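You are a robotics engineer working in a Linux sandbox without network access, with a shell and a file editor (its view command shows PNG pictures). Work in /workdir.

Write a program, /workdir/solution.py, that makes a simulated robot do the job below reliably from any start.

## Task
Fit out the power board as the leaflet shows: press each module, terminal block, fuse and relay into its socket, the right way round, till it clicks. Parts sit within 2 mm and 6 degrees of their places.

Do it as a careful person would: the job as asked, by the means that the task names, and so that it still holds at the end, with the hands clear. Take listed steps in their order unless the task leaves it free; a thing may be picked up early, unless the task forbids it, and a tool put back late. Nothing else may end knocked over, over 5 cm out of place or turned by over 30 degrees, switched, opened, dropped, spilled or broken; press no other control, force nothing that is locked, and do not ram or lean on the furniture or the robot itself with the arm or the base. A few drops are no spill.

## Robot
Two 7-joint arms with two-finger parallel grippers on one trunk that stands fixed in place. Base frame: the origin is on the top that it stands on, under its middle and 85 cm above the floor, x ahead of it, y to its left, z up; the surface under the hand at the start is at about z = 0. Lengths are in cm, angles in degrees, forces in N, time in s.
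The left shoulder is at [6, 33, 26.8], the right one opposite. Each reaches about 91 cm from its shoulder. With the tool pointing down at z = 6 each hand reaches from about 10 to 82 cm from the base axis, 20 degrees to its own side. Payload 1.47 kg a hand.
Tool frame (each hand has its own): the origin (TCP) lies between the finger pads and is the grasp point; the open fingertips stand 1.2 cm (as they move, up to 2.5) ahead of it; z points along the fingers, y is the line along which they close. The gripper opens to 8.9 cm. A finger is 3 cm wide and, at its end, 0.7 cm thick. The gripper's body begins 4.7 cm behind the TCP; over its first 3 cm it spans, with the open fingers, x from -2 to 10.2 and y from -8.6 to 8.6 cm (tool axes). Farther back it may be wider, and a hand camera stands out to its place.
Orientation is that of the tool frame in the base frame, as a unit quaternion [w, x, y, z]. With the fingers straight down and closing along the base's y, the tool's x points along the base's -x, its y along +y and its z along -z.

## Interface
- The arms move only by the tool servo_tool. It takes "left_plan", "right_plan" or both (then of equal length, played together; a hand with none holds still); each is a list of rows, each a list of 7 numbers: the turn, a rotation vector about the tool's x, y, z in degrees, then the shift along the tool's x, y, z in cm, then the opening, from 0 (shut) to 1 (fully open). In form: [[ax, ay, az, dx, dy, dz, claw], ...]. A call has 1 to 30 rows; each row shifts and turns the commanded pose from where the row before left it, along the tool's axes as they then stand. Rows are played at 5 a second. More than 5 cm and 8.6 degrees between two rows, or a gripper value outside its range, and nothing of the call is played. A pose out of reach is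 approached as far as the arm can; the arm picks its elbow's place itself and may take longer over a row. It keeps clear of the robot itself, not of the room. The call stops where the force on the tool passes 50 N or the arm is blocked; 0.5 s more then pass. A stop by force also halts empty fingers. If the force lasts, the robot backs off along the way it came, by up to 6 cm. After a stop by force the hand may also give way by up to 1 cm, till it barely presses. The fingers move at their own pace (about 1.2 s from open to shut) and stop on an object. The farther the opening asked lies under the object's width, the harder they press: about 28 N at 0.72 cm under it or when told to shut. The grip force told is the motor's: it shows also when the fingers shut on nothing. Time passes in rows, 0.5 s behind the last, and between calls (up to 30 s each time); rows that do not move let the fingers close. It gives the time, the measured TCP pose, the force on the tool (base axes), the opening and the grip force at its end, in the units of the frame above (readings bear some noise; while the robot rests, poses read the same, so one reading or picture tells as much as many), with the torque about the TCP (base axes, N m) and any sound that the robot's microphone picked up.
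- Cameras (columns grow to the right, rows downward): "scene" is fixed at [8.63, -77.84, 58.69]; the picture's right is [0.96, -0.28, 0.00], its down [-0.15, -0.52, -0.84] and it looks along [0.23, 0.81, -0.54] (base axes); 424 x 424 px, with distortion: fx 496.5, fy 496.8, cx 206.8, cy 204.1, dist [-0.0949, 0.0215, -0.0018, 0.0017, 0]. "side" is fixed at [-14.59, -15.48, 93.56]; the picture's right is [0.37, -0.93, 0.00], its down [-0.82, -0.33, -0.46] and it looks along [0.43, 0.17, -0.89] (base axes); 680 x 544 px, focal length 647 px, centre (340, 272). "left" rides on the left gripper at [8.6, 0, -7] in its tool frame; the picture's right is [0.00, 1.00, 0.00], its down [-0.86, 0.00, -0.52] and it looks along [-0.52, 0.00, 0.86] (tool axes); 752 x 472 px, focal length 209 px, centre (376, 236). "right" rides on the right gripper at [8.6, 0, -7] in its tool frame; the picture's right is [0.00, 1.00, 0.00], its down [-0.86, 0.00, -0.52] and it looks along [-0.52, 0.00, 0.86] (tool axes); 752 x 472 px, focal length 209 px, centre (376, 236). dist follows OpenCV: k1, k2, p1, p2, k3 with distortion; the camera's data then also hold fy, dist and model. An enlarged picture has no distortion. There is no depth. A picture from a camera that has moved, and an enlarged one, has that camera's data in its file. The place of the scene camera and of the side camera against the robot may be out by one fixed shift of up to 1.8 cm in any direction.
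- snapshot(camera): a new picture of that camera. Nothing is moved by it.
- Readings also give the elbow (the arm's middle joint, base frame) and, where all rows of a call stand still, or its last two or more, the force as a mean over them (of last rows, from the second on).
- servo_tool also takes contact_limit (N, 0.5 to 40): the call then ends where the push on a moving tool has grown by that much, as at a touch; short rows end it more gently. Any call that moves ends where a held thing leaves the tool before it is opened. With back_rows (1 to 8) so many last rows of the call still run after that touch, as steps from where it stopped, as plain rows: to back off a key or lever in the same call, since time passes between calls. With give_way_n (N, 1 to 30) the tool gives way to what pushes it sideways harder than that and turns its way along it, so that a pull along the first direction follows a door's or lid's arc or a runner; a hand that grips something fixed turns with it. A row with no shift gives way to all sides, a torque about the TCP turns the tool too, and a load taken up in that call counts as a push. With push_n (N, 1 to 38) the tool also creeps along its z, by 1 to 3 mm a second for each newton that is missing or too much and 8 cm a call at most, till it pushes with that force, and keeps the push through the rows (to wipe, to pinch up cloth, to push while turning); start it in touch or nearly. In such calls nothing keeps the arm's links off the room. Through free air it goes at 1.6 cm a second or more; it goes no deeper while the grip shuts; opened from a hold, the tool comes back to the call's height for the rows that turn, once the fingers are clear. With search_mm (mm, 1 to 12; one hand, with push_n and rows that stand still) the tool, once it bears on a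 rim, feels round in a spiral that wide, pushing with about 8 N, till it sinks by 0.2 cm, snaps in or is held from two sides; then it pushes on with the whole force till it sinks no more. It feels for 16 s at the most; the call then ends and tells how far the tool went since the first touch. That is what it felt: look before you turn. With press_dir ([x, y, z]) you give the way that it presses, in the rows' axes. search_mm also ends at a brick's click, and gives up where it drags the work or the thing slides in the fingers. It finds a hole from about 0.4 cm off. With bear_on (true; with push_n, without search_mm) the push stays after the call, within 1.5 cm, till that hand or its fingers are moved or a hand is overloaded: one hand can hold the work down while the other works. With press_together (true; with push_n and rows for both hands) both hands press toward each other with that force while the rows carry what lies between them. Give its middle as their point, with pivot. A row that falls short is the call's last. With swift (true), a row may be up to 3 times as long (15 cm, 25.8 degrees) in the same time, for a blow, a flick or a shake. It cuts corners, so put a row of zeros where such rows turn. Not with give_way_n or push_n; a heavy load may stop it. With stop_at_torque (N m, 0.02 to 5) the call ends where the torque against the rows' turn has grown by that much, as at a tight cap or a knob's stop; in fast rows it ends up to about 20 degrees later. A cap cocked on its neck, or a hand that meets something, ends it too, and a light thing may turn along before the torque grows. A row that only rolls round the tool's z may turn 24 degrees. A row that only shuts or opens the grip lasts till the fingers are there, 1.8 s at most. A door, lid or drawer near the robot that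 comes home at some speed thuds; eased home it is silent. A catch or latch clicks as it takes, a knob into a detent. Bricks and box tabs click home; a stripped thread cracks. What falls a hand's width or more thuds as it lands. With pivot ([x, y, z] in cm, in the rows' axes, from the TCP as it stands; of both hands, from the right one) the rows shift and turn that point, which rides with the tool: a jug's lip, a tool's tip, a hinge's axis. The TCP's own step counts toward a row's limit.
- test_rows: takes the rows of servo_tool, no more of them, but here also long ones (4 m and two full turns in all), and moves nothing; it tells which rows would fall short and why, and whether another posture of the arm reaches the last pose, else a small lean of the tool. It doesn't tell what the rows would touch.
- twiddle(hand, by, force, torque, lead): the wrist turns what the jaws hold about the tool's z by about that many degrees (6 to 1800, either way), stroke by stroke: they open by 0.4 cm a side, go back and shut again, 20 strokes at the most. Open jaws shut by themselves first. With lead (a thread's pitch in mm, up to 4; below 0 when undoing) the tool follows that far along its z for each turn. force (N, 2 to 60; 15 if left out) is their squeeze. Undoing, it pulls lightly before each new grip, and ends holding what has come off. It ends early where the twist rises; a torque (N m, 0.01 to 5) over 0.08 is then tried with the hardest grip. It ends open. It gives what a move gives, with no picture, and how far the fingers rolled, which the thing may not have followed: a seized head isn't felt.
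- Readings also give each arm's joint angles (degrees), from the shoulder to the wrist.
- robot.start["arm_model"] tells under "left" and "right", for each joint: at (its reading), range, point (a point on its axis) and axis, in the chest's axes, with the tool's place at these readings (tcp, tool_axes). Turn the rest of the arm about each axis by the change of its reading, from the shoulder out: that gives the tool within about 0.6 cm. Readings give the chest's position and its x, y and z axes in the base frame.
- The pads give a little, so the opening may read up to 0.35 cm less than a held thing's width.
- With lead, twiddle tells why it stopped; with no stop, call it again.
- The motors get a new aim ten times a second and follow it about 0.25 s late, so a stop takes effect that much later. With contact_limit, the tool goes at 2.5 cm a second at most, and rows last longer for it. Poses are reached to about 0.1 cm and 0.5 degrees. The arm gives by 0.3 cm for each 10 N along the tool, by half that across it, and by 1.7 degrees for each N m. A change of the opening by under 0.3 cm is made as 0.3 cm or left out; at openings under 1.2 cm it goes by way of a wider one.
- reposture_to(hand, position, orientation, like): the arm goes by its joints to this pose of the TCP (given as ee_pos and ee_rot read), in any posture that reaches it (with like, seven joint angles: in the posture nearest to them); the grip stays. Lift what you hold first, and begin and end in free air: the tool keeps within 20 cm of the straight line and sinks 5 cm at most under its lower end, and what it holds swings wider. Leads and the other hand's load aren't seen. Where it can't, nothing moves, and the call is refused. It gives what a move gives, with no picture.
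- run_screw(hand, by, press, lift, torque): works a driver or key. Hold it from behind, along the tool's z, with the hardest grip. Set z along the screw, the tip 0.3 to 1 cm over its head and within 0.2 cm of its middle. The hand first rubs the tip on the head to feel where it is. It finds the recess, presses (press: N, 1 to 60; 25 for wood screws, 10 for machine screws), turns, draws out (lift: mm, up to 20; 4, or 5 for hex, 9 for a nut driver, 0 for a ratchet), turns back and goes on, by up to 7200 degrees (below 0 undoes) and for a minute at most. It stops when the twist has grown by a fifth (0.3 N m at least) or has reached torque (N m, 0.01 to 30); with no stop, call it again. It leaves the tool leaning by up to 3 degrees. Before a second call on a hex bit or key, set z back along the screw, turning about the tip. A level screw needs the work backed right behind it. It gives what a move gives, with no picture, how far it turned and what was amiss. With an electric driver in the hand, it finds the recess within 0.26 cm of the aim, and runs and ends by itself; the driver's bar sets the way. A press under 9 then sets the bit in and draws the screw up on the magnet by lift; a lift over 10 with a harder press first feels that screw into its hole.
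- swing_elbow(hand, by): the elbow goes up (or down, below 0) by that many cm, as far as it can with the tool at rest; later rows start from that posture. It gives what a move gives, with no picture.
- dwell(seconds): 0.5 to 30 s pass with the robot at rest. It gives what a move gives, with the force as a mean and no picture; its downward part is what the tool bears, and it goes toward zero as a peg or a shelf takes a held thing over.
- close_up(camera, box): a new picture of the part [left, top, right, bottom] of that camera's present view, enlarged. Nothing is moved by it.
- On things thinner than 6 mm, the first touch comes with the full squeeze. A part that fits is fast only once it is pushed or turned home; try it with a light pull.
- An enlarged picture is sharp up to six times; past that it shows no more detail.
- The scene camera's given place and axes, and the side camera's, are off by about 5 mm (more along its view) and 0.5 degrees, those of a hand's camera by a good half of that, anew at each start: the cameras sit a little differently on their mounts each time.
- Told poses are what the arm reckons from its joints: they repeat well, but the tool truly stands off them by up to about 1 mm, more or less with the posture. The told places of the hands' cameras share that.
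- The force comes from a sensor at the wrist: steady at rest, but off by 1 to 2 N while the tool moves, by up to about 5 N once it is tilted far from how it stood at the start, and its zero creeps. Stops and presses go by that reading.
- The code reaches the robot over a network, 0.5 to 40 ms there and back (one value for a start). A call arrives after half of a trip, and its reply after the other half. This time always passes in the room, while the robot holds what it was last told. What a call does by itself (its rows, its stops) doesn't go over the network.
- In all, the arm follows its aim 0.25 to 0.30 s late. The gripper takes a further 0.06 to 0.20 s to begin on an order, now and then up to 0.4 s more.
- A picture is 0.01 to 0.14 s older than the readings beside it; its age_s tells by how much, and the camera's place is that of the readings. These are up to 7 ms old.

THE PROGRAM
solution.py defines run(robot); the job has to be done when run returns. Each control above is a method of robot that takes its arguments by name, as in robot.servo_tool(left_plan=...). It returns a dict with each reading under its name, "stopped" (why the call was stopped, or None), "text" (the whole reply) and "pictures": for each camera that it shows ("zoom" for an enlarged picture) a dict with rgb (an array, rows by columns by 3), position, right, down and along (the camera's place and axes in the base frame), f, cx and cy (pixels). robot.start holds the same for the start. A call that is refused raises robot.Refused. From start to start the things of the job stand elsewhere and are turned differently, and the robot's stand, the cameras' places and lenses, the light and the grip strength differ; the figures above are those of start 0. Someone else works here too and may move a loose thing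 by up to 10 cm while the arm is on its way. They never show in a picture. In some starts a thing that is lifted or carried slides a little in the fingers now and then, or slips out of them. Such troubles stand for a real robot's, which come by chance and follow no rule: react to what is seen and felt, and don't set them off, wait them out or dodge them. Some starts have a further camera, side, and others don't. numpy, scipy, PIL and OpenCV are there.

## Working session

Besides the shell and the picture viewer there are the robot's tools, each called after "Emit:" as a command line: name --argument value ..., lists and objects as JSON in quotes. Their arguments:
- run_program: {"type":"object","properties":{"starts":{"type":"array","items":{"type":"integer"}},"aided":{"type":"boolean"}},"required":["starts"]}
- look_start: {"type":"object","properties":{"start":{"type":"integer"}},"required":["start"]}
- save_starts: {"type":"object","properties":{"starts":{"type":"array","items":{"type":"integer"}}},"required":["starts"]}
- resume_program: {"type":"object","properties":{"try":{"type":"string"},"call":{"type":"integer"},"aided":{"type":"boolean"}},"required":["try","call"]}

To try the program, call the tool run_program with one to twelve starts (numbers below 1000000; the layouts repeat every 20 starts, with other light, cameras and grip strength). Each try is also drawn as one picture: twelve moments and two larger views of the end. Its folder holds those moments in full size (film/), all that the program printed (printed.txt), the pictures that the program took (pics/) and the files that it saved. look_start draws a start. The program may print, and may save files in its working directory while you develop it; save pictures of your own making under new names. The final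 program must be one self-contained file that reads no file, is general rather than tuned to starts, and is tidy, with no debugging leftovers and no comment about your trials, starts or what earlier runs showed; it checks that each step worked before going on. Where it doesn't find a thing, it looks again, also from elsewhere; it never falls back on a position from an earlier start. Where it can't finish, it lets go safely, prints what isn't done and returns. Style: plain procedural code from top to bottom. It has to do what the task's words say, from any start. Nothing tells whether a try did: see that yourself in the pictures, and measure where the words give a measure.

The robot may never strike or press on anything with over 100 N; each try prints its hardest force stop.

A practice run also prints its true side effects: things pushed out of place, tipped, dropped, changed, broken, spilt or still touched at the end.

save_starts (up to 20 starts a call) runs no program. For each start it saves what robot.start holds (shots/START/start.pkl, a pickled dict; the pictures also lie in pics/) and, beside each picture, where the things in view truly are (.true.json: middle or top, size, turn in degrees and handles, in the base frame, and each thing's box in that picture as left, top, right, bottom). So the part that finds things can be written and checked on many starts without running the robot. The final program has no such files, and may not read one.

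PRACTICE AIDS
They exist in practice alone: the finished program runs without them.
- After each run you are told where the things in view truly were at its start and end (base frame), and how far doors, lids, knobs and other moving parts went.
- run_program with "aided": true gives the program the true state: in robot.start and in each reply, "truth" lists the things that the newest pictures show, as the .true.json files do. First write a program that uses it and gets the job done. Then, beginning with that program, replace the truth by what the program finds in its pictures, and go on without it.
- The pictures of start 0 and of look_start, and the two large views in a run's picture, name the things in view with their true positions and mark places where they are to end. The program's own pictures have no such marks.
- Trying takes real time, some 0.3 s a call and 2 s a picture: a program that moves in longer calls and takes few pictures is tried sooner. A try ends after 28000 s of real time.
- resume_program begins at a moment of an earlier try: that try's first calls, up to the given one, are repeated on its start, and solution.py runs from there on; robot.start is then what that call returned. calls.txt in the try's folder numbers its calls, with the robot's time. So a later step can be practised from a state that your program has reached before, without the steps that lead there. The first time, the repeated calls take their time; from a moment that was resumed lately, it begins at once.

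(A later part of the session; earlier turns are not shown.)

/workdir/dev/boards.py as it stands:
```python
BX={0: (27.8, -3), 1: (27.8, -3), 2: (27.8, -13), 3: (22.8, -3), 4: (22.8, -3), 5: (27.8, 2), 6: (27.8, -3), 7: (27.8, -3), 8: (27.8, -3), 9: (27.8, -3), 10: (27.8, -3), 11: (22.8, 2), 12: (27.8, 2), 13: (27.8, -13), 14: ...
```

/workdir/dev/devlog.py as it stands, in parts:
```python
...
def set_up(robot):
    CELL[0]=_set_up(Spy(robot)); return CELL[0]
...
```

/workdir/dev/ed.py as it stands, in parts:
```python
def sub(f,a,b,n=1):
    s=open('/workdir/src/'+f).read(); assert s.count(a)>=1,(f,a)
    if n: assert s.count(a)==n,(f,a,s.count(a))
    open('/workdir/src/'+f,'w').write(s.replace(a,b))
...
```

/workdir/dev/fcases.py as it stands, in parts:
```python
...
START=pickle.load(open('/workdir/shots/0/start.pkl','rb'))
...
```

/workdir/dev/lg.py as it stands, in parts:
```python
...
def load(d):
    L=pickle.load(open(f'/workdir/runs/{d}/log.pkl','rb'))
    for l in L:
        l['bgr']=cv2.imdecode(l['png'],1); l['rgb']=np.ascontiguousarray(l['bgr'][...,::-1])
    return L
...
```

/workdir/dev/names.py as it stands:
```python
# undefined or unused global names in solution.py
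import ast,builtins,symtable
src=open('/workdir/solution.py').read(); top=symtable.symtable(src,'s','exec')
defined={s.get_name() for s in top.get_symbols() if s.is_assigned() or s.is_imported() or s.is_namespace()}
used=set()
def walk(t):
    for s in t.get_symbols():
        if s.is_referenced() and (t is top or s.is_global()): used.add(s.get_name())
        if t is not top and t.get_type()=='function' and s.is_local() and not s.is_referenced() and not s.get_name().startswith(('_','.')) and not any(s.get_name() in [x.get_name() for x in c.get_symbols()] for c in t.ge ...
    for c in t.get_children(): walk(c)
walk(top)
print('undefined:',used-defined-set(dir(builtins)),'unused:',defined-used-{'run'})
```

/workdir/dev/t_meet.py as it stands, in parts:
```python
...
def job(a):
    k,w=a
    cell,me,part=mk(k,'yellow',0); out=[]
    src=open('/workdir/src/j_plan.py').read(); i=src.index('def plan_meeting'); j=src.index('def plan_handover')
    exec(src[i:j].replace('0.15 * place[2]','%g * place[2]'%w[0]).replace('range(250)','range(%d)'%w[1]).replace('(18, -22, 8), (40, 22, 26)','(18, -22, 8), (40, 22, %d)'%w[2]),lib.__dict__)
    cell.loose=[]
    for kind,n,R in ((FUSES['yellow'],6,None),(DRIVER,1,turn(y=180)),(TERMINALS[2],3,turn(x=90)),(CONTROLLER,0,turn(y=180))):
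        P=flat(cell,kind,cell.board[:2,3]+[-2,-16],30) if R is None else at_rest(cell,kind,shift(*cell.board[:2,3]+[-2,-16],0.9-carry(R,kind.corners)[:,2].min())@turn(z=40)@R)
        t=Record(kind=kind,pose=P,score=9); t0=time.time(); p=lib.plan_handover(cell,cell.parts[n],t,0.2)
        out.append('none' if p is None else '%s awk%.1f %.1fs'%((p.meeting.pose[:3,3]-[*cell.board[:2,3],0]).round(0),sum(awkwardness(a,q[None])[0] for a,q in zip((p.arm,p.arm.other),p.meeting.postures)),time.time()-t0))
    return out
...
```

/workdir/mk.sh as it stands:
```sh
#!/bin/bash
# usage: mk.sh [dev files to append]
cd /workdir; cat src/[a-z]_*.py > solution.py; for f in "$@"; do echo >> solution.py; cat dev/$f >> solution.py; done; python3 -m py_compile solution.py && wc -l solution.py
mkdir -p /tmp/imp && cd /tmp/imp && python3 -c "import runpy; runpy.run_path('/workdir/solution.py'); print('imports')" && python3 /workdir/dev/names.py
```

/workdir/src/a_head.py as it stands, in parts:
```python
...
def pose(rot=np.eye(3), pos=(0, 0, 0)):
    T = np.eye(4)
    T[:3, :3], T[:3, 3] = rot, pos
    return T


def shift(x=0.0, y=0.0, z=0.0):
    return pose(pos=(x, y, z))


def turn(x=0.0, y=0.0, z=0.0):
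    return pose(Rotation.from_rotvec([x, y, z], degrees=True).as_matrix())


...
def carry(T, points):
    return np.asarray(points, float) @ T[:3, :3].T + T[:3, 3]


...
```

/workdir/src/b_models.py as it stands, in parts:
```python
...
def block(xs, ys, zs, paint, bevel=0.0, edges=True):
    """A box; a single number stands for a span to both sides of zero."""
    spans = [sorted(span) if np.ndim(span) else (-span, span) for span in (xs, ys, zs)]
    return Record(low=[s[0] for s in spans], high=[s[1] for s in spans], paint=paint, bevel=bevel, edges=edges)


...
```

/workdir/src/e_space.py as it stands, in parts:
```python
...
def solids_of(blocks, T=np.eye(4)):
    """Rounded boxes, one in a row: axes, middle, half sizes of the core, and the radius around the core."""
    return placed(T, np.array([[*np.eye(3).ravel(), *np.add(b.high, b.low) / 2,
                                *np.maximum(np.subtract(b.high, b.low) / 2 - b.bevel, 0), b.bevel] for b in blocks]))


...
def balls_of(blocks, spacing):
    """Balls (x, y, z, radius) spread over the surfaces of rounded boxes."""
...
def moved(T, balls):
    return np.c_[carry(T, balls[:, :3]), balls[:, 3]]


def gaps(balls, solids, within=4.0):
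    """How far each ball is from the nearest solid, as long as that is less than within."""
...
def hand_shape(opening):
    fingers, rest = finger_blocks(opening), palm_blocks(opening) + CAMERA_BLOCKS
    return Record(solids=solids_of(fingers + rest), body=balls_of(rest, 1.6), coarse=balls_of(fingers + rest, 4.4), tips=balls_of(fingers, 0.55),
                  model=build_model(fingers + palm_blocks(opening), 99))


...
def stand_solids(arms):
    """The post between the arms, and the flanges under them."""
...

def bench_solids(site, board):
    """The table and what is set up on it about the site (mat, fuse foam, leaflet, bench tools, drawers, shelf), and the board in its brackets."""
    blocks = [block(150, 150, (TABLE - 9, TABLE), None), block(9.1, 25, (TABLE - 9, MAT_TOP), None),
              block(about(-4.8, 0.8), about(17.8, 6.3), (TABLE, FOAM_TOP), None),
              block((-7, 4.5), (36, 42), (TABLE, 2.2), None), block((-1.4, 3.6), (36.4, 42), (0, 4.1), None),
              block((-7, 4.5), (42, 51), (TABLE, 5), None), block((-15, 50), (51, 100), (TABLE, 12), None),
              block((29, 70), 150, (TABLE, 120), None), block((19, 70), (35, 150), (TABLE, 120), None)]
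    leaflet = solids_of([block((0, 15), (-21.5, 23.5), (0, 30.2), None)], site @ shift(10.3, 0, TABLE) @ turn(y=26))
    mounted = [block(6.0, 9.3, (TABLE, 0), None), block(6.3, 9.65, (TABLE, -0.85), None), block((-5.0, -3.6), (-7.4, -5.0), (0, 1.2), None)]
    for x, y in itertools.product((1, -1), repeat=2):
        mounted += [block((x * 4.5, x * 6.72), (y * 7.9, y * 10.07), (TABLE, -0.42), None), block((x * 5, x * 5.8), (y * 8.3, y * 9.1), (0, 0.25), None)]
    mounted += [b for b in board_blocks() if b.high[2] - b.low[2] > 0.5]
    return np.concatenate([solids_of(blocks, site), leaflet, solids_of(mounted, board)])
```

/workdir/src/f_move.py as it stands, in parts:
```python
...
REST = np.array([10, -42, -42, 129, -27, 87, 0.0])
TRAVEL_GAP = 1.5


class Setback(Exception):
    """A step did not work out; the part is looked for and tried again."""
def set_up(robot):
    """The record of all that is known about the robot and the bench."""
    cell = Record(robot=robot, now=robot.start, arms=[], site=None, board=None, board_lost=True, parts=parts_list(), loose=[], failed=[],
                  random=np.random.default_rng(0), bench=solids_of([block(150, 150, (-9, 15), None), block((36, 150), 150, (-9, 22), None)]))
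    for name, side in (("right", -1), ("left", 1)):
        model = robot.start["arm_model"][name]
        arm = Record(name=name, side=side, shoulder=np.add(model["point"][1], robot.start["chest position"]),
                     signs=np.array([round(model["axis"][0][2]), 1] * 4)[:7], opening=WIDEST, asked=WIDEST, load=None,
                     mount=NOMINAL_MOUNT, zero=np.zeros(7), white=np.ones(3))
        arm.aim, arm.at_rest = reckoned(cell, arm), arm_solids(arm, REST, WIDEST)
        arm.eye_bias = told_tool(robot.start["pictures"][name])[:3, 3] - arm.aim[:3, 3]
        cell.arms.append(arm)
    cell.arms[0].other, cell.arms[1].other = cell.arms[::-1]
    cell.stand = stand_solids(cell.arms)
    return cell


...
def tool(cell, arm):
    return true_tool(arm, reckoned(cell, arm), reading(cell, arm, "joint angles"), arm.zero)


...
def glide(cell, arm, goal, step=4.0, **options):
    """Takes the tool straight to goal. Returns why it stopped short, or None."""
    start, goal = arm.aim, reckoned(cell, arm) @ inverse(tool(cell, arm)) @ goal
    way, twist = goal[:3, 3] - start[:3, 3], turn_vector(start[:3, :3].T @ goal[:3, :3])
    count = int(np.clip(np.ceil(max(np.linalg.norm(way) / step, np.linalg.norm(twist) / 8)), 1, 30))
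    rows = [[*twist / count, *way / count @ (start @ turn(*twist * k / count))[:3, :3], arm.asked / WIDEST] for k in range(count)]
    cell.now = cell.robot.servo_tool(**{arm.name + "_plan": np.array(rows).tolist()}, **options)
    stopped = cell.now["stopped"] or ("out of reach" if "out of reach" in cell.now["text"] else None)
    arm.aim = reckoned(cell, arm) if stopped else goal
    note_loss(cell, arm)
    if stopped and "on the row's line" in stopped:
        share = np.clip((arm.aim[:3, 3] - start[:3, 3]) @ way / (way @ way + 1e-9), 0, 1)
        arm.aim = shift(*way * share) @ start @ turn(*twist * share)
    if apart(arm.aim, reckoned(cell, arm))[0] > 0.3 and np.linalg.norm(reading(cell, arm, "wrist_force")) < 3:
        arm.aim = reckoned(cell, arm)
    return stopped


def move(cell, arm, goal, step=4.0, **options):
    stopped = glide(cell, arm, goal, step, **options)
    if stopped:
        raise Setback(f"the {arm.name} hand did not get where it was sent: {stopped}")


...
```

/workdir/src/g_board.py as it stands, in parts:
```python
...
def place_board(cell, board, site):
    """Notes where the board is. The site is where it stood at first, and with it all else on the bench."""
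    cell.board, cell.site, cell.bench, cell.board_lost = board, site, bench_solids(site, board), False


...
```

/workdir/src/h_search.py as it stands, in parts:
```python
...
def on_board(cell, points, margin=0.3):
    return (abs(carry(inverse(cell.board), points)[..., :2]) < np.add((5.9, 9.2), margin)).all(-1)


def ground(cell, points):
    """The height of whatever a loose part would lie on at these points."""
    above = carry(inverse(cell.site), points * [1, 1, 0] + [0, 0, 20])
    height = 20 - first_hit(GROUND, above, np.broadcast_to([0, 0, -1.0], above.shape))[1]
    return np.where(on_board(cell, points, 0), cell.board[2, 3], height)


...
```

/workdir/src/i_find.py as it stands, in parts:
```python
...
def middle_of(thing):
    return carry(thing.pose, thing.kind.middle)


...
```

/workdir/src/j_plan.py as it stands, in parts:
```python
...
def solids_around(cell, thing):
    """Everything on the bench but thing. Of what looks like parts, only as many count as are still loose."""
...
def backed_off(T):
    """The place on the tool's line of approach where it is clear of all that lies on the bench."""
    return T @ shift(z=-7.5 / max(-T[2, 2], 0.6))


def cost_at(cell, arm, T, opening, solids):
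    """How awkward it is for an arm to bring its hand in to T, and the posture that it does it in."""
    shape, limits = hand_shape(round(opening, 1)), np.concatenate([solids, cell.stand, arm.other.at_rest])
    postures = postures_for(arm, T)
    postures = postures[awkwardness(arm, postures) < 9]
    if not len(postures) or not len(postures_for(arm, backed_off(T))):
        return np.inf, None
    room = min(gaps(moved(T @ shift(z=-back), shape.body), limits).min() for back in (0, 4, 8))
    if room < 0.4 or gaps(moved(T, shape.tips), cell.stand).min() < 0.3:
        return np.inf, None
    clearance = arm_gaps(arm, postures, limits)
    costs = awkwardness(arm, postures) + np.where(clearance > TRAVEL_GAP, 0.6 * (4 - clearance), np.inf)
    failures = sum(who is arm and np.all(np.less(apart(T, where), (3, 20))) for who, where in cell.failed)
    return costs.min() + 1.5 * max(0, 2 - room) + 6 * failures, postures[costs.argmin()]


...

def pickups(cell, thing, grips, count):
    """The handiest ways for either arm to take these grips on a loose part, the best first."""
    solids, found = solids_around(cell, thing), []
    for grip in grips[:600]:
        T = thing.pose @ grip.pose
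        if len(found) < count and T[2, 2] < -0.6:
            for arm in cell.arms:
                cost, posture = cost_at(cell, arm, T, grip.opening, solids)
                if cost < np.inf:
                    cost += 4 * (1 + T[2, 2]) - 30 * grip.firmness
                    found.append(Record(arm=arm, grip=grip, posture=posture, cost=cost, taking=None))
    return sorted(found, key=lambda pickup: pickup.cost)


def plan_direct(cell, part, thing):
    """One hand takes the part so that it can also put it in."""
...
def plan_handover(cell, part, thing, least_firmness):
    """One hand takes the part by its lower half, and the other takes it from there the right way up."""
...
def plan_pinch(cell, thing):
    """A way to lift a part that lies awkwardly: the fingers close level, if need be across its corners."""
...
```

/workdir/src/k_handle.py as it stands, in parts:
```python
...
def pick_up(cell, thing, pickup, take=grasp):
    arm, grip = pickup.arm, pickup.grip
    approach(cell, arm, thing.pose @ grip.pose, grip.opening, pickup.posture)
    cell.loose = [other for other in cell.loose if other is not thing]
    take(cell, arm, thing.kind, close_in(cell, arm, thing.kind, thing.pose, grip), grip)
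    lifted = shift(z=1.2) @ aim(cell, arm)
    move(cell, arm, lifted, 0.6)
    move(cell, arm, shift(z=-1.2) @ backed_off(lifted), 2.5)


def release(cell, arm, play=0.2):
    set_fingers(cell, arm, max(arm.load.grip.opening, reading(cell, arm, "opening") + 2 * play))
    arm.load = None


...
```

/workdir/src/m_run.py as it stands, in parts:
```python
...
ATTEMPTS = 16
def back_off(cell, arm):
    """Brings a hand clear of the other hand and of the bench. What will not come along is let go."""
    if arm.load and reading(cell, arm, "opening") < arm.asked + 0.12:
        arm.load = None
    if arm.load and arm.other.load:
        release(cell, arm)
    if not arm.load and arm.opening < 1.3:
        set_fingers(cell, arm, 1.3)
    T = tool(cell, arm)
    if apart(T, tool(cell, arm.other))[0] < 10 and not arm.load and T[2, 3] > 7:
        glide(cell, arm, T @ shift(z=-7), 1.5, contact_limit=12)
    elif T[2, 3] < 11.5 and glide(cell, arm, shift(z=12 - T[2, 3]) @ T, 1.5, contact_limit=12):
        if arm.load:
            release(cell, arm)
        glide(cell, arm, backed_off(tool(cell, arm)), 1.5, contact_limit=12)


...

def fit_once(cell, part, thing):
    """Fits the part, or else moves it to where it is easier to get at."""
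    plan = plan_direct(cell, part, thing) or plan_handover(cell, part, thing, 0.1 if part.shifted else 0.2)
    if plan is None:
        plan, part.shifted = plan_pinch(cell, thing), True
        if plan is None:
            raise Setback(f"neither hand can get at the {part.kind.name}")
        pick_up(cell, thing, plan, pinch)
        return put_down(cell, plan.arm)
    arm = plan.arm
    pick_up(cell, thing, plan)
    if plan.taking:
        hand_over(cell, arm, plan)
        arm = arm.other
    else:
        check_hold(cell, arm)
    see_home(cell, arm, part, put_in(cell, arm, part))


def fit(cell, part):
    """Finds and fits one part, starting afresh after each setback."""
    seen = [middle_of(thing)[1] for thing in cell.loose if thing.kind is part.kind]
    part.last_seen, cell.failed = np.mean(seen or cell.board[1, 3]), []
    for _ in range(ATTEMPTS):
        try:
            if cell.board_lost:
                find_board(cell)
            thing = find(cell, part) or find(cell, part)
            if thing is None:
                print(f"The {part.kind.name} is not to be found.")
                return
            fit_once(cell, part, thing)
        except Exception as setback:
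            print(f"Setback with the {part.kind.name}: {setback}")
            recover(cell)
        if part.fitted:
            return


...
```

Emit:
run_program --starts '[0]' --aided true

```text
start 0: the program ran to its end; ended at 125 s after 354 calls; force stops 0; side effects: none; picture: runs/022_start0/film.png
truly, at the start (base frame, cm): plug-in relay middle [30.0, 19.3, 2.7], turned 167.0 degrees; plug-in relay middle [31.4, 11.4, 2.7], turned 0.0 degrees; red blade fuse middle [17.0, 11.9, 0.9], turned -111.0 degrees; blue blade fuse middle [19.7, 10.1, 1.1], turned 24.0 degrees; yellow blade fuse middle [24.4, 18.0, 1.6], turned -95.0 degrees; small terminal block middle [19.9, -31.7, 1.0], turned -151.0 degrees; large terminal block middle [21.3, -15.8, 1.9], turned 164.0 degrees; driver module middle [33.2, -33.7, 1.0], turned -137.0 degrees; controller module middle [33.5, -19.8, 1.6], turned 83.0 degrees; relays drawer middle [66.9, 20.8, 30.7], slid to 0.0 (shut 0.0, open 11.8); boards drawer middle [66.8, 17.9, 35.0], slid to 0.0 (shut 0.0, open 11.8); fifth-lowest-row far-left drawer middle [66.9, 20.8, 26.2], slid to 0.0 (shut 0.0, open 11.8); terminals drawer middle [66.9, 14.9, 30.7], slid to 0.0 (shut 0.0, open 11.8); micro servo middle [65.8, 20.8, 21.1], turned -98.0 degrees; fifth-lowest-row second-from-left drawer middle [66.9, 14.9, 26.2], slid to 0.0 (shut 0.0, open 11.8); fourth-lowest-row far-left drawer middle [66.9, 20.8, 21.7], slid to 0.0 (shut 0.0, open 11.8)
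truly, at the end (base frame, cm): plug-in relay middle [30.0, 19.3, 2.7], turned 167.0 degrees; plug-in relay middle [31.4, 11.4, 2.7], turned 0.0 degrees; red blade fuse middle [17.0, 11.9, 0.9], turned -111.0 degrees; blue blade fuse middle [19.7, 10.1, 1.1], turned 24.0 degrees; yellow blade fuse middle [24.4, 18.0, 1.6], turned -95.0 degrees; small terminal block middle [19.9, -31.7, 1.0], turned -151.0 degrees; large terminal block middle [21.3, -15.8, 1.9], turned 164.0 degrees; driver module middle [33.2, -33.7, 1.0], turned -137.0 degrees; controller module middle [33.5, -19.8, 1.6], turned 83.0 degrees; power board middle [27.8, -3.0, 2.1], turned -90.0 degrees; grey project board middle [27.8, -3.0, 1.0], turned -90.0 degrees; sweep button middle [23.7, 35.8, 3.3], slid to -0.0 (shut 0.0, open 0.3); servo horn middle [29.9, 42.8, 7.1], turned to -0.0 degrees (shut -92.0, open 92.0); battery pack middle [29.1, 36.2, 4.6], turned -90.0 degrees; practice board middle [27.0, 54.0, 0.8], turned -86.0 degrees; servo tester switch middle [23.7, 39.4, 3.2], turned to -12.0 degrees (shut -12.0, open 12.0)
truly, parts that move: relays drawer slides from 0 (shut) to 118 (open) mm: 0 at the start, 0 to 0 on the way, 0 at the end; boards drawer slides from 0 (shut) to 118 (open) mm: 0 at the start, 0 to 0 on the way, 0 at the end; fifth-lowest-row far-left drawer slides from 0 (shut) to 118 (open) mm: 0 at the start, 0 to 0 on the way, 0 at the end; terminals drawer slides from 0 (shut) to 118 (open) mm: 0 at the start, 0 to 0 on the way, 0 at the end; fifth-lowest-row second-from-left drawer slides from 0 (shut) to 118 (open) mm: 0 at the start, 0 to 0 on the way, 0 at the end; fourth-lowest-row far-left drawer slides from 0 (shut) to 118 (open) mm: 0 at the start, 0 to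 0 on the way, 0 at the end; servo horn turns from -92 (shut) to 92 (open) degrees: -0 at the start, -0 to -0 on the way, -0 at the end; nuts drawer slides from 0 (shut) to 118 (open) mm: 0 at the start, 0 to 0 on the way, 0 at the end
288
right hand would fall short: row 6, 7, 8, 9, 10, 11, 12, 13, 14, 15, 16, 17, 18, 19, 20, 21, 22, 23, 24, 25, 26, 27, 28, 29, 30 (row 6: joint 2, 4 at its end (1 is at the shoulder); short by 0.6 cm and 0.0 degrees; no clear posture reaches the last pose from here)
```

```bash
cd /workdir; python3 - <<'E'
import pickle,re,numpy as np
o=pickle.load(open('runs/022_start0/body.pkl','rb'))
print([x['skip'] for x in o if 'skip' in x])
rows={}
for x in o:
    if 'skip' in x: continue
    t=x['text']; m=re.search(r'\(row (\d+): (.*?); short by ([\d.]+) cm',t)
    if m:
        k,why,s=int(m[1]),m[2],float(m[3]); r=19-0.5*(k-1)+s
        c='B' if 'body' in why else 'J' if 'joint' in why else 'S' if 'itself' in why else '?'
        if c=='?': print(why)
        e=f'{r:4.1f}{c}'
    else: e=' none'
    rows.setdefault((x['centre'],x['arm'],x['az'],x['roll'],x['lean']),[]).append(e)
for k,v in rows.items(): print(k,*v)
E
```

```text
[((6, -33), 1, 0, 0, 25), ((6, -33), 1, 0, 0, 45), ((6, -33), 1, 0, 0, 60), ((6, -33), 1, 0, 90, 25), ((6, -33), 1, 0, 90, 45), ((6, -33), 1, 0, 90, 60), ((6, -33), 1, 80, 0, 0), ((6, -33), 1, 80, 90, 0)]
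the arm would meet the other arm
the arm would meet the other arm
the arm would meet the other arm
the arm would meet the other arm
the arm would meet the other arm
the arm would meet the other arm
the arm would meet the other arm
the arm would meet the other arm
the arm would meet the other arm
the arm would meet the other arm
the arm would meet the other arm
the arm would meet the other arm
the arm would meet the other arm
the arm would meet the other arm
the arm would meet the other arm
the arm would meet the other arm
the arm would meet the other arm
the arm would meet the other arm
the arm would meet the other arm
the arm would meet the other arm
the arm would meet the other arm
the arm would meet the other arm
the arm would meet the other arm
the arm would meet the other arm
((6, -33), 0, 0, 0, 0) 17.9B 17.1J 15.9J 14.0J 12.9B
((6, -33), 0, 0, 0, 25)  9.5B 10.5B 10.7B 10.5B  9.5B
((6, -33), 0, 0, 0, 45)  9.6B 11.1B 11.1B 10.5B 10.0B
((6, -33), 0, 0, 0, 60) 10.1B 11.2B 11.2B 10.5B 10.0B
((6, -33), 0, 0, 90, 0) 18.0B 17.1J 15.9J 14.0J 13.0B
((6, -33), 0, 0, 90, 25) 12.3B 11.5B 11.5B 11.0B 10.9B
((6, -33), 0, 0, 90, 45) 11.2B 11.4B 11.4B 10.5B 10.3B
((6, -33), 0, 0, 90, 60) 11.2B 11.5B 11.5B 10.4B 10.4B
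((6, -33), 0, 45, 0, 0) 17.9B 17.1J 15.9J 14.0J 12.9B
((6, -33), 0, 45, 0, 25)  9.5B 10.1B 10.4B 10.4B  9.0B
((6, -33), 0, 45, 0, 45)  9.2B 10.7B 10.7B 10.4B  9.5B
((6, -33), 0, 45, 0, 60)  9.7B 10.9B 10.9B 10.0B  9.5B
((6, -33), 0, 45, 90, 0) 18.0B 17.1J 15.9J 14.0J 13.0B
((6, -33), 0, 45, 90, 25) 11.7B 10.9B 10.9B 10.5B 10.8B
((6, -33), 0, 45, 90, 45) 10.7B 10.9B 10.9B 10.0B  9.5B
((6, -33), 0, 45, 90, 60) 10.6B 11.0B 11.0B  9.8B  9.8B
((6, -33), 0, 80, 0, 0) 17.9B 17.2J 15.9J 14.0J 12.9B
((6, -33), 0, 80, 0, 25)  8.2B  9.2B  9.4B  9.4B  8.5B
((6, -33), 0, 80, 0, 45)  8.3B  9.9B  9.9B  9.5B  9.0B
((6, -33), 0, 80, 0, 60)  8.7B 10.0B 10.0B  9.3B  9.3B
((6, -33), 0, 80, 90, 0) 17.9B 17.1J 15.9J 14.0J 13.0B
((6, -33), 0, 80, 90, 25) 10.8B 10.2B 10.2B 10.0B 10.8B
((6, -33), 0, 80, 90, 45)  9.7B 10.1B 10.1B  9.4B  9.4B
((6, -33), 0, 80, 90, 60)  9.7B 10.1B 10.1B  9.4B  9.4B
((6, -33), 1, 0, 0, 0) 12.8B 12.8B 12.8B 12.4? 12.4?
((6, -33), 1, 0, 90, 0) 14.8B 14.7B 13.6B 13.5B 13.0?
((6, -33), 1, 45, 0, 0) 12.3? 12.3? 12.3? 12.4? 14.0?
((6, -33), 1, 45, 0, 25)  9.1B 10.1B 10.3B 10.3B  9.0?
((6, -33), 1, 45, 0, 45)  9.1B 10.7B 10.7B 10.4B  9.5B
((6, -33), 1, 45, 0, 60)  9.6B 10.9B 10.9B 10.0B  9.5B
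((6, -33), 1, 45, 90, 0) 14.3B 14.3B 13.1? 13.9? 13.3?
((6, -33), 1, 45, 90, 25) 11.7B 10.9B 10.9B 10.5B 10.5?
((6, -33), 1, 45, 90, 45) 10.7B 10.9B 10.9B 10.3B  9.5B
((6, -33), 1, 45, 90, 60) 10.6B 11.0B 11.0B  9.8B  9.8B
((6, -33), 1, 80, 0, 25) 12.9? 13.0? 12.4? 12.0? 13.8?
((6, -33), 1, 80, 0, 45)  8.2B  9.8B  9.8B  9.5B  9.9?
((6, -33), 1, 80, 0, 60)  8.7B 10.0B 10.0B  9.3B  9.3B
((6, -33), 1, 80, 90, 25) 12.9? 13.0? 12.4? 11.0? 12.9?
((6, -33), 1, 80, 90, 45)  9.7B 10.1B 10.1B  9.4B  9.4B
((6, -33), 1, 80, 90, 60)  9.7B 10.1B 10.1B  9.4B  9.4B
((0, 0), 0, 0, 0, 0)  7.3B  6.8B  6.8B  5.4B  none
((0, 0), 0, 0, 0, 25)  6.7B  7.6B  6.5B  5.4B  none
((0, 0), 0, 0, 0, 45)  7.0B  8.0B  6.4B  5.5B  none
((0, 0), 0, 0, 0, 60)  7.9B  8.1B  6.7B  5.4B  none
((0, 0), 0, 0, 90, 0)  9.7B  9.7B  7.9B  7.0B  6.4B
((0, 0), 0, 0, 90, 25)  8.1B  8.4B  6.4B  6.0B  none
((0, 0), 0, 0, 90, 45)  8.4B  8.4B  6.3B  5.9B  none
((0, 0), 0, 0, 90, 60)  8.4B  8.4B  6.9B  5.0B  none
((0, 0), 0, 45, 0, 0)  7.4B  7.0B  6.8B  6.0B  5.4B
((0, 0), 0, 45, 0, 25)  6.7B  7.6B  6.5B  5.4B  none
((0, 0), 0, 45, 0, 45)  7.0B  8.0B  6.4B  5.5B  none
((0, 0), 0, 45, 0, 60)  7.9B  8.1B  6.7B  5.4B  none
((0, 0), 0, 45, 90, 0)  9.7B  9.7B  8.1B  7.5B  6.5B
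((0, 0), 0, 45, 90, 25)  8.1B  8.4B  6.4B  6.0B  none
((0, 0), 0, 45, 90, 45)  8.4B  8.4B  6.3B  6.0B  none
((0, 0), 0, 45, 90, 60)  8.4B  8.4B  6.9B  6.0B  none
```

```bash
cd /workdir; export OMP_NUM_THREADS=1 OPENBLAS_NUM_THREADS=1; cat > dev/t_body.py <<'E'
exec(open('/workdir/dev/lib.py').read())
import pickle,re
o=pickle.load(open('runs/022_start0/body.pkl','rb')); S=[]
for x in o:
    if 'skip' in x: continue
    m=re.search(r'\(row (\d+): (.*?); short by ([\d.]+) cm',x['text'])
    if m and 'body' in m[2] and not (x['arm']==0 and x['lean']==0 and x['centre'][0]):
        r=19-0.5*(int(m[1])-1)+float(m[3]); F=shift(*x['centre'])@turn(z=x['az'])
        T=pose(x['T'][:3,:3],carry(F,(r,0,x['z']))); S.append((x['centre'],shift(*-np.array(x['centre']))@T,x))
H=hand_shape(2.4); balls=np.concatenate([H.tips,H.body])
def gap(sol,T): return gaps(moved(T,balls),sol,9).min()
sh=[s for s in S if s[0][0]]; po=[s for s in S if not s[0][0]]
def shoulder(p): return solids_of([block(p[0],p[1],(p[2],p[3]),None,p[4]),block(p[5],p[6],(3,24),None,p[7])])
def post(p): return solids_of([block(p[0],p[0],(p[1],p[2]),None,p[3]),block(p[4],p[4],(3,34),None,p[4]-0.01)])
if __name__=='__main__':
  for name,data,f,p0 in (('shoulder',sh,shoulder,[8.3,7.1,0,8,2,7,6,4]),('post',po,post,[5,0,6,2,3])):
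    r=least_squares(lambda p:[gap(f(p),T) for _,T,_ in data],p0,loss='soft_l1',f_scale=0.2,diff_step=0.02,max_nfev=25)
    print(name,r.x,'rms',r.fun.std(),r.fun.min(),r.fun.max())
    rows={}
    for (c,T,x),e in zip(data,r.fun): rows.setdefault((x['arm'],x['az'],x['roll'],x['lean']),[]).append(f"{x['z']}:{e:5.2f}")
    for k,v in rows.items():
        if k[0]==0 or k[3]==0: print(k,*v)
E
time python3 dev/t_body.py
```

```text
shoulder [ 8.392  6.708 -1.06  13.317  6.703  7.007  5.752  5.997] rms 0.215063466280575 -0.5014203262532799 0.553271263085068
(0, 0, 0, 25) 2.5: 0.21 4.5: 0.27 7:-0.09 10:-0.05 13: 0.10
(0, 0, 0, 45) 2.5:-0.32 4.5: 0.14 7:-0.10 10:-0.09 13: 0.20
(0, 0, 0, 60) 2.5:-0.38 4.5: 0.01 7:-0.05 10: 0.20 13: 0.13
(0, 0, 90, 25) 2.5:-0.11 4.5:-0.22 7:-0.04 10:-0.14 13:-0.22
(0, 0, 90, 45) 2.5: 0.17 4.5:-0.12 7:-0.13 10:-0.31 13: 0.13
(0, 0, 90, 60) 2.5: 0.14 4.5: 0.00 7: 0.01 10: 0.01 13: 0.25
(0, 45, 0, 25) 2.5: 0.55 4.5: 0.25 7:-0.01 10: 0.21 13:-0.21
(0, 45, 0, 45) 2.5:-0.36 4.5: 0.12 7:-0.12 10: 0.15 13:-0.11
(0, 45, 0, 60) 2.5:-0.41 4.5: 0.09 7: 0.03 10: 0.09 13:-0.17
(0, 45, 90, 25) 2.5:-0.22 4.5:-0.32 7:-0.14 10:-0.37 13:-0.06
(0, 45, 90, 45) 2.5: 0.17 4.5:-0.13 7:-0.14 10:-0.31 13:-0.37
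(0, 45, 90, 60) 2.5: 0.04 4.5:-0.00 7: 0.00 10:-0.08 13:-0.05
(0, 80, 0, 25) 2.5: 0.19 4.5: 0.25 7:-0.11 10: 0.12 13:-0.18
(0, 80, 0, 45) 2.5:-0.36 4.5: 0.22 7:-0.02 10: 0.15 13:-0.08
(0, 80, 0, 60) 2.5:-0.50 4.5: 0.09 7: 0.03 10: 0.15 13: 0.15
(0, 80, 90, 25) 2.5:-0.16 4.5:-0.12 7:-0.12 10:-0.32 13: 0.49
(0, 80, 90, 45) 2.5: 0.11 4.5: 0.01 7:-0.04 10:-0.05 13: 0.07
(0, 80, 90, 60) 2.5: 0.07 4.5:-0.00 7: 0.00 10: 0.08 13: 0.08
(1, 0, 0, 0) 2.5: 0.48 4.5: 0.52 7: 0.52
(1, 0, 90, 0) 2.5: 0.33 4.5: 0.34 7: 0.15 10: 0.42
(1, 45, 90, 0) 2.5: 0.32 4.5: 0.43
post [ 5.079 -0.779  8.635  5.268  0.728] rms 0.5008983991812316 -1.3348343003645597 0.8549834314994103
(0, 0, 0, 0) 2.5: 0.56 4.5: 0.07 7: 0.10 10:-0.12
(0, 0, 0, 25) 2.5:-0.05 4.5: 0.06 7:-0.86 10: 0.18
(0, 0, 0, 45) 2.5:-0.53 4.5:-0.04 7:-0.86 10: 0.52
(0, 0, 0, 60) 2.5:-0.04 4.5: 0.03 7:-0.30 10: 0.14
(0, 0, 90, 0) 2.5:-1.20 4.5:-0.07 7: 0.17 10: 0.28 13:-0.25
(0, 0, 90, 25) 2.5: 0.08 4.5:-0.02 7:-1.33 10: 0.33
(0, 0, 90, 45) 2.5: 0.05 4.5:-0.01 7:-1.15 10: 0.77
(0, 0, 90, 60) 2.5: 0.09 4.5: 0.08 7:-0.26 10:-0.35
(0, 45, 0, 0) 2.5: 0.66 4.5: 0.27 7: 0.10 10: 0.19 13:-0.12
(0, 45, 0, 25) 2.5:-0.05 4.5: 0.06 7:-0.86 10: 0.18
(0, 45, 0, 45) 2.5:-0.53 4.5:-0.04 7:-0.86 10: 0.52
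(0, 45, 0, 60) 2.5:-0.04 4.5: 0.03 7:-0.30 10: 0.14
(0, 45, 90, 0) 2.5:-1.20 4.5:-0.07 7: 0.36 10: 0.76 13:-0.16
(0, 45, 90, 25) 2.5: 0.08 4.5:-0.02 7:-1.33 10: 0.33
(0, 45, 90, 45) 2.5: 0.05 4.5:-0.01 7:-1.15 10: 0.85
(0, 45, 90, 60) 2.5: 0.09 4.5: 0.08 7:-0.26 10: 0.45
real	0m5.048s
user	0m4.974s
sys	0m0.040s
```

```bash
cd /workdir; export OMP_NUM_THREADS=1 OPENBLAS_NUM_THREADS=1
python3 - <<'E'
exec(open('/workdir/dev/ed.py').read())
sub('e_space.py','''def bench_solids(site, board):''','''def berth_solids(arms):
    """The room about the post and under the shoulders that the robot keeps its hands out of."""
    about_shoulder = [block(8.5, 6.8, (-0.7, 13.0), None, 6.75), block(7.1, 6.1, (3, 26), None, 6)]
    return np.concatenate([solids_of([block(5.4, 5.4, (-1.3, 9.5), None, 5.4)])]
                          + [solids_of(about_shoulder, shift(*arm.shoulder[:2])) for arm in arms])


def bench_solids(site, board):''')
sub('f_move.py','cell.stand = stand_solids(cell.arms)','cell.stand, cell.berth = stand_solids(cell.arms), berth_solids(cell.arms)')
sub('j_plan.py','''    if room < 0.4 or gaps(moved(T, shape.tips), cell.stand).min() < 0.3:
        return np.inf, None
''','''    berth = min(min(gaps(moved(T @ shift(z=-back), shape.tips), cell.berth).min() for back in (0, 1.5, 3)),
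                gaps(moved(T, shape.body), cell.berth).min() - 0.4, gaps(moved(T, shape.tips), cell.stand).min())
    if room < 0.4 or berth < 0.2:
        return np.inf, None
''')
sub('j_plan.py','''return costs.min() + 1.5 * max(0, 2 - room) + 6 * failures''','''return costs.min() + 1.5 * max(0, 2 - room) + 6 * max(0, 0.8 - berth) + 6 * failures''')
sub('j_plan.py','''def pickups(cell, thing, grips, count):
    """The handiest ways for either arm to take these grips on a loose part, the best first."""
    solids, found = solids_around(cell, thing), []
    for grip in grips[:600]:
''','''def tried_before(cell, T):
    """How often fingers have set out for just this place in vain, whichever hand it was and whichever way round."""
    return sum(np.linalg.norm(T[:3, 3] - where[:3, 3]) < 0.7 and abs((T * where)[:3, 1:3].sum(0)).min() > 0.97 for _, where in cell.failed)


def pickups(cell, thing, grips, count):
    """The handiest ways for either arm to take these grips on a loose part, the best first."""
    solids, found = solids_around(cell, thing), []
    for grip in sorted(grips[:900], key=lambda grip: tried_before(cell, thing.pose @ grip.pose)):
''')
sub('j_plan.py','''cost += 4 * (1 + T[2, 2]) - 30 * grip.firmness''','''cost += 4 * (1 + T[2, 2]) - 30 * grip.firmness + 8 * tried_before(cell, T)''')
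sub('k_handle.py','''    move(cell, arm, lifted, 0.6)
''','''    stopped = glide(cell, arm, lifted, 0.6)
    if stopped not in (None, OUT_OF_REACH):
        raise Setback(f"the {thing.kind.name} did not come up: {stopped}")
''')
sub('f_move.py','''("out of reach" if "out of reach" in cell.now["text"] else None)''','''(OUT_OF_REACH if OUT_OF_REACH in cell.now["text"] else None)''')
sub('f_move.py','''TRAVEL_GAP = 1.5
''','''TRAVEL_GAP = 1.5
OUT_OF_REACH = "out of reach"
''')
sub('m_run.py','''    elif T[2, 3] < 11.5 and glide(cell, arm, shift(z=12 - T[2, 3]) @ T, 1.5, contact_limit=12):
        if arm.load:
            release(cell, arm)
        glide(cell, arm, backed_off(tool(cell, arm)), 1.5, contact_limit=12)
''','''    elif T[2, 3] < 11.5:
        stopped = glide(cell, arm, shift(z=12 - T[2, 3]) @ T, 1.5, contact_limit=12)
        if arm.load and stopped not in (None, OUT_OF_REACH):
            release(cell, arm)
        if stopped:
            glide(cell, arm, backed_off(tool(cell, arm)), 1.5, contact_limit=12)
''')
sub('m_run.py','''def fit_once(cell, part, thing):
    """Fits the part, or else moves it to where it is easier to get at."""
    plan = plan_direct(cell, part, thing) or plan_handover(cell, part, thing, 0.1 if part.shifted else 0.2)
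    if plan is None:
''','''def fit_once(cell, part, thing, attempt):
    """Fits the part, or else moves it to where it is easier to get at."""
    stuck = attempt % 3 == 2 and sum(np.linalg.norm(T[:3, 3] - middle_of(thing)) < 4.5 for _, T in cell.failed) > 1
    plan = None if stuck else plan_direct(cell, part, thing) or plan_handover(cell, part, thing, 0.1 if part.shifted else 0.2)
    if plan is None:
''')
sub('m_run.py','for _ in range(ATTEMPTS):','for attempt in range(ATTEMPTS):')
sub('m_run.py','fit_once(cell, part, thing)\n        except','fit_once(cell, part, thing, attempt)\n        except')
E
cat dev/fcases.py | head -30; grep -n "def make_kind\|^def kind\|KINDS =\|def parts_list" -A14 src/b_models*.py src/h_search.py | head -90
```

```text
from lib import *
import pickle,time,sys,json
from multiprocessing import Pool
from boards import BX
START=pickle.load(open('/workdir/shots/0/start.pkl','rb'))
def things(k):
    T={}
    for f in glob.glob(f'/workdir/shots/{k}/pics/*.true.json'):
        for t in json.load(open(f))['things']: T[(t['name'],tuple(t['centre']))]=t
    return list(T.values())
def flat(cell,kind,xy,yaw):
    R=turn(z=yaw+90)@turn(y=87); T=shift(*np.r_[xy,0]-carry(R,kind.middle))@R
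    c=carry(T,kind.corners); return shift(z=ground(cell,np.array([[*xy,0.]]))[0]-c[:,2].min())@T
def mk(k,colour,flip):
    cell=set_up(Record(start=START)); B=shift(*BX[k],2.08); place_board(cell,B,B); me=None
    order=list(FUSES)
    for p in cell.parts: p.fitted=p.kind is not RELAY and not any(p.kind is FUSES[c] for c in order[order.index(colour):])
    for t in things(k):
        c=np.array(t['centre'])
        if t['name']=='plug-in relay': cell.loose.append(Record(kind=RELAY,pose=shift(*c-RELAY.middle)@turn(z=t['yaw']),score=12))
        for col in order[order.index(colour):]:
            if t['name']==col+' blade fuse':
                K=FUSES[col]; P=shift(*c-K.middle) if c[2]==2.2 else flat(cell,K,c[:2],t['yaw']+180*flip)
                cell.loose.append(Record(kind=K,pose=P,score=9))
                if col==colour: me=cell.loose[-1] if c[2] in(.2,1.1) else None
    return cell,me,next(p for p in cell.parts if p.kind is FUSES[colour])
def gs(g): return f"ax{abs(g.pose[:3,1]).argmax()} f{g.firmness:.2f}"
CASES=[(k,c,f) for k in range(20) for c in FUSES for f in (0,1)]
src/h_search.py:257:KINDS = [CONTROLLER, DRIVER, *TERMINALS.values(), *FUSES.values(), RELAY]
src/h_search.py-258-
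src/h_search.py-259-
src/h_search.py:260:def parts_list():
src/h_search.py-261-    """What goes where, in the leaflet's order."""
src/h_search.py-262-    places = [(CONTROLLER, CONTROLLER_SEAT), (DRIVER, DRIVER_SEAT)] + [(TERMINALS[poles], TERMINAL_SEATS[poles]) for poles in TERMINALS]
src/h_search.py-263-    places += [(FUSES[colour], seat) for colour, seat in FUSE_SEATS.items()] + [(RELAY, seat) for seat in RELAY_SEATS]
src/h_search.py-264-    return [Record(kind=kind, seat=shift(*seat), fitted=False, shifted=False) for kind, seat in places]
```

```bash
cd /workdir/dev; export OMP_NUM_THREADS=1 OPENBLAS_NUM_THREADS=1; sed -n 225,258p ../src/h_search.py; cat > t_stress.py <<'E'
from fcases import *
def rest(cell,kind,xy,rng,face=None):
    n=kind.rests_on[rng.integers(len(kind.rests_on)) if face is None else face]
    R=pose(Rotation.align_vectors([[0,0,-1]],[n])[0].as_matrix()); R=turn(z=rng.uniform(0,360))@R
    T=shift(*np.r_[xy,0]-carry(R,kind.middle))@R; c=carry(T,kind.corners)
    return shift(z=ground(cell,np.array([[*xy,0.]]))[0]-c[:,2].min()+0.0)@T
def one(a):
    seed,mode=a; rng=np.random.default_rng(seed)
    while True:
        k=rng.integers(20); cell=set_up(Record(start=START)); B=shift(*BX[k],2.08); place_board(cell,B,B)
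        i=rng.integers(9); part=cell.parts[i]
        for p in cell.parts[:i]: p.fitted=True
        if mode=='sh':
            r,az=rng.uniform(9,13),np.radians(rng.uniform(-20,90)); s=rng.choice([-1,1]); xy=np.array([6+r*np.cos(az),s*(33-r*np.sin(az))])
        else: xy=np.array([rng.uniform(5,BX[k][0]+9),BX[k][1]+rng.uniform(-38,34)])
        T=rest(cell,part.kind,xy,rng); c=carry(T,part.kind.corners)
        if on_board(cell,np.r_[xy,0],0.3): continue
        balls=np.c_[carry(T,balls_of([block(tuple(part.kind.corners[:,0].take([part.kind.corners[:,0].argmin(),part.kind.corners[:,0].argmax()])),tuple(part.kind.corners[:,1].take([part.kind.corners[:,1].argmin(),part.kind.corners[:,1].argmax()])),(0,part.kind.top),None)],0.4)[:,:3]),]
        balls=np.c_[np.r_[balls[balls[:,2]>c[:,2].min()+0.1],c],]; balls=np.c_[balls,np.zeros(len(balls))]
        if gaps(balls,np.concatenate([cell.bench,cell.stand])).min()>-0.02: break
    th=Record(kind=part.kind,pose=T,score=12); cell.loose=[th]
    p=plan_direct(cell,part,th); how='D'
    if not p: p=plan_handover(cell,part,th,0.2); how='H'
    if not p: p=plan_pinch(cell,th); how='P'
    return (how if p else '-',seed,k,part.kind.name,np.round(middle_of(th),1),np.round(middle_of(th)[:2]-BX[k],1),round(np.degrees(np.arccos(T[2,2]))),round(min(np.linalg.norm(xy-[6,s]) for s in(33,-33)),1),p and round(p.grip.firmness,2))
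if __name__=='__main__':
    from collections import Counter
    R=Pool(2).map(one,[(s,sys.argv[1]) for s in range(int(sys.argv[2]))],1)
    print(Counter(r[0] for r in R))
    for r in R:
        if r[0]=='-': print(*r)
E
time python3 t_stress.py sh 120
```

```text
            for lens in lenses:
                rows = shown_rows(kind, lens, nudged(T, x, frame))
                scores += match(lens, sharpness, rows[None, rows[:, 3:6].any(1)], turns, origins).sum(1)
            x = tries[scores.argmax()]
        found = nudged(T, fit_edges(terms, x, np.minimum(spreads.max(0), [0.03] * 3 + [1] * 3), (0.06, 0.04, 0.03, 0.015))[0], frame)
        _, by_edges, length = np.array([exact_score(kind, lens, found) for lens in lenses]).T
        if best is None or by_edges.sum() > best[0] + 0.12 + 0.09 * abs(best[0]):
            best = by_edges.sum(), found, by_edges[-1] / max(length[-1], 2)
    return best[1:]


def distinct(kind, poses, count):
    kept = []
    for T in poses:
        if len(kept) < count and not any(alike(kind, T, other) for other in kept):
            kept.append(T)
    return kept


GROUND = build_model([block(150, 150, (-9, TABLE), "bench", edges=False), block(9.1, 25, (-9, MAT_TOP), "bench", edges=False),
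                      block(about(-4.8, 0.3), about(17.8, 6.3), (-9, FOAM_TOP - 0.65), "bench")], 3)
COVER = build_model([block(9.0, 24.9, (-9, MAT_TOP - 0.15), "bench"), block(about(-4.8, 0.75), about(17.8, 6.25), (-9, FOAM_TOP - 0.05), "bench")], 9)
CONTROLLER = describe("controller module", controller_blocks(), "blue",
                      [(1, block(1.9, 0.905, (0, 0.41), None)), (0, block((-2.07, 2.15), 0.9, (0.25, 0.45), None))], -0.1, 0.525, 0.18)
DRIVER = describe("driver module", driver_blocks(), "purple",
                  [(0, block(0.455, 0.45, (0.5, 1.4), None)), (1, block(0.455, 0.45, (0.5, 1.4), None)),
                   (0, block(1.185, 0.785, (0.25, 0.41), None)), (1, block(1.0, 0.785, (0.2, 0.41), None))], 0.82, 1.4)
TERMINALS = {poles: describe(f"{size} terminal block", terminal_blocks(poles), "green",
                             [(axis, terminal_blocks(poles)[0]) for axis in (0, 1)], 0.6, 1.21) for poles, size in ((4, "large"), (2, "small"))}
FUSES = {colour: describe(f"{colour} blade fuse", fuse_blocks(colour), colour,
                          [(0, block(0.25, 0.93, (0, 1.235), None)), (1, block(0.22, 0.93, (0, 1.235), None))], 0.78, 1.235) for colour in FUSE_SEATS}
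RELAY = describe("plug-in relay", relay_blocks(), "black", [(axis, relay_blocks()[0]) for axis in (0, 1)], 1.3, 2.49)
KINDS = [CONTROLLER, DRIVER, *TERMINALS.values(), *FUSES.values(), RELAY]
/workdir/dev/t_stress.py:25: RuntimeWarning: invalid value encountered in arccos
  return (how if p else '-',seed,k,part.kind.name,np.round(middle_of(th),1),np.round(middle_of(th)[:2]-BX[k],1),round(np.degrees(np.arccos(T[2,2]))),round(min(np.linalg.norm(xy-[6,s]) for s in(33,-33)),1),p and round(p.grip.firmness,2))
/workdir/dev/t_stress.py:25: RuntimeWarning: invalid value encountered in arccos
  return (how if p else '-',seed,k,part.kind.name,np.round(middle_of(th),1),np.round(middle_of(th)[:2]-BX[k],1),round(np.degrees(np.arccos(T[2,2]))),round(min(np.linalg.norm(xy-[6,s]) for s in(33,-33)),1),p and round(p.grip.firmness,2))
multiprocessing.pool.RemoteTraceback: 
"""
Traceback (most recent call last):
  File "/workdir/dev/t_stress.py", line 25, in one
    return (how if p else '-',seed,k,part.kind.name,np.round(middle_of(th),1),np.round(middle_of(th)[:2]-BX[k],1),round(np.degrees(np.arccos(T[2,2]))),round(min(np.linalg.norm(xy-[6,s]) for s in(33,-33)),1),p and round(p.grip.firmness,2))
                                                                                                                  ~~~~~^^^^^^^^^^^^^^^^^^^^^^^^^^^^^^^
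ValueError: cannot convert float NaN to integer
"""

The above exception was the direct cause of the following exception:

Traceback (most recent call last):
  File "/workdir/dev/t_stress.py", line 28, in <module>
    R=Pool(2).map(one,[(s,sys.argv[1]) for s in range(int(sys.argv[2]))],1)
ValueError: cannot convert float NaN to integer

real	3m10.283s
user	6m14.836s
sys	0m2.955s
```

```bash
cd /workdir/dev; export OMP_NUM_THREADS=1 OPENBLAS_NUM_THREADS=1; sed -i 's/np.arccos(T\[2,2\])/np.arccos(np.clip(T[2,2],-1,1))/' t_stress.py; time python3 t_stress.py sh 100; cd ..; ./mk.sh devlog.py devrun.py | grep -v "unused local"
```

```text
Counter({'P': 44, 'H': 30, '-': 15, 'D': 11})
- 1 9 red blade fuse [18.8 33.9  0.9] [-9.  36.9] 180 12.8 None
- 16 10 blue blade fuse [16.6 34.8  0.9] [-11.2  37.8] 88 10.7 None
- 22 15 small terminal block [ 15.6 -34.7   0.8] [-12.2 -31.7] 90 9.8 None
- 25 10 driver module [15.  32.4  1. ] [-12.8  35.4] 0 9.0 None
- 26 17 red blade fuse [ 15.7 -35.2   0.9] [-12.1 -22.2] 180 9.9 None
- 27 0 yellow blade fuse [16.2 34.2  0.9] [-11.6  37.2] 88 10.3 None
- 30 2 large terminal block [16.6 34.8  0.8] [-11.2  47.8] 90 10.7 None
- 43 10 blue blade fuse [ 14.7 -35.8   0.9] [-13.1 -32.8] 180 9.2 None
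- 46 10 plug-in relay [ 15.2 -31.4   1.8] [-12.6 -28.4] 180 9.3 None
- 52 19 blue blade fuse [15.  26.2  0.2] [-7.8 34.2] 87 11.3 None
- 54 6 large terminal block [16.9 35.2  0.8] [-10.9  38.2] 90 11.1 None
- 66 17 small terminal block [15.5 31.7  0.6] [-12.3  44.7] 90 9.6 None
- 72 19 plug-in relay [ 15.  -32.1   2.8] [ -7.8 -24.1] 45 9.0 None
- 80 18 yellow blade fuse [ 14.7 -35.5   0.9] [ -8.1 -27.5] 0 9.1 None
- 86 19 blue blade fuse [ 12.5 -25.8   0.9] [-10.3 -17.8] 88 9.7 None
2111 solution.py
imports
undefined: set() unused: {'inner', 'terminal_blocks', 'edge_colour', 'fuse_blocks'}
real	2m34.983s
user	5m3.806s
sys	0m2.143s
```

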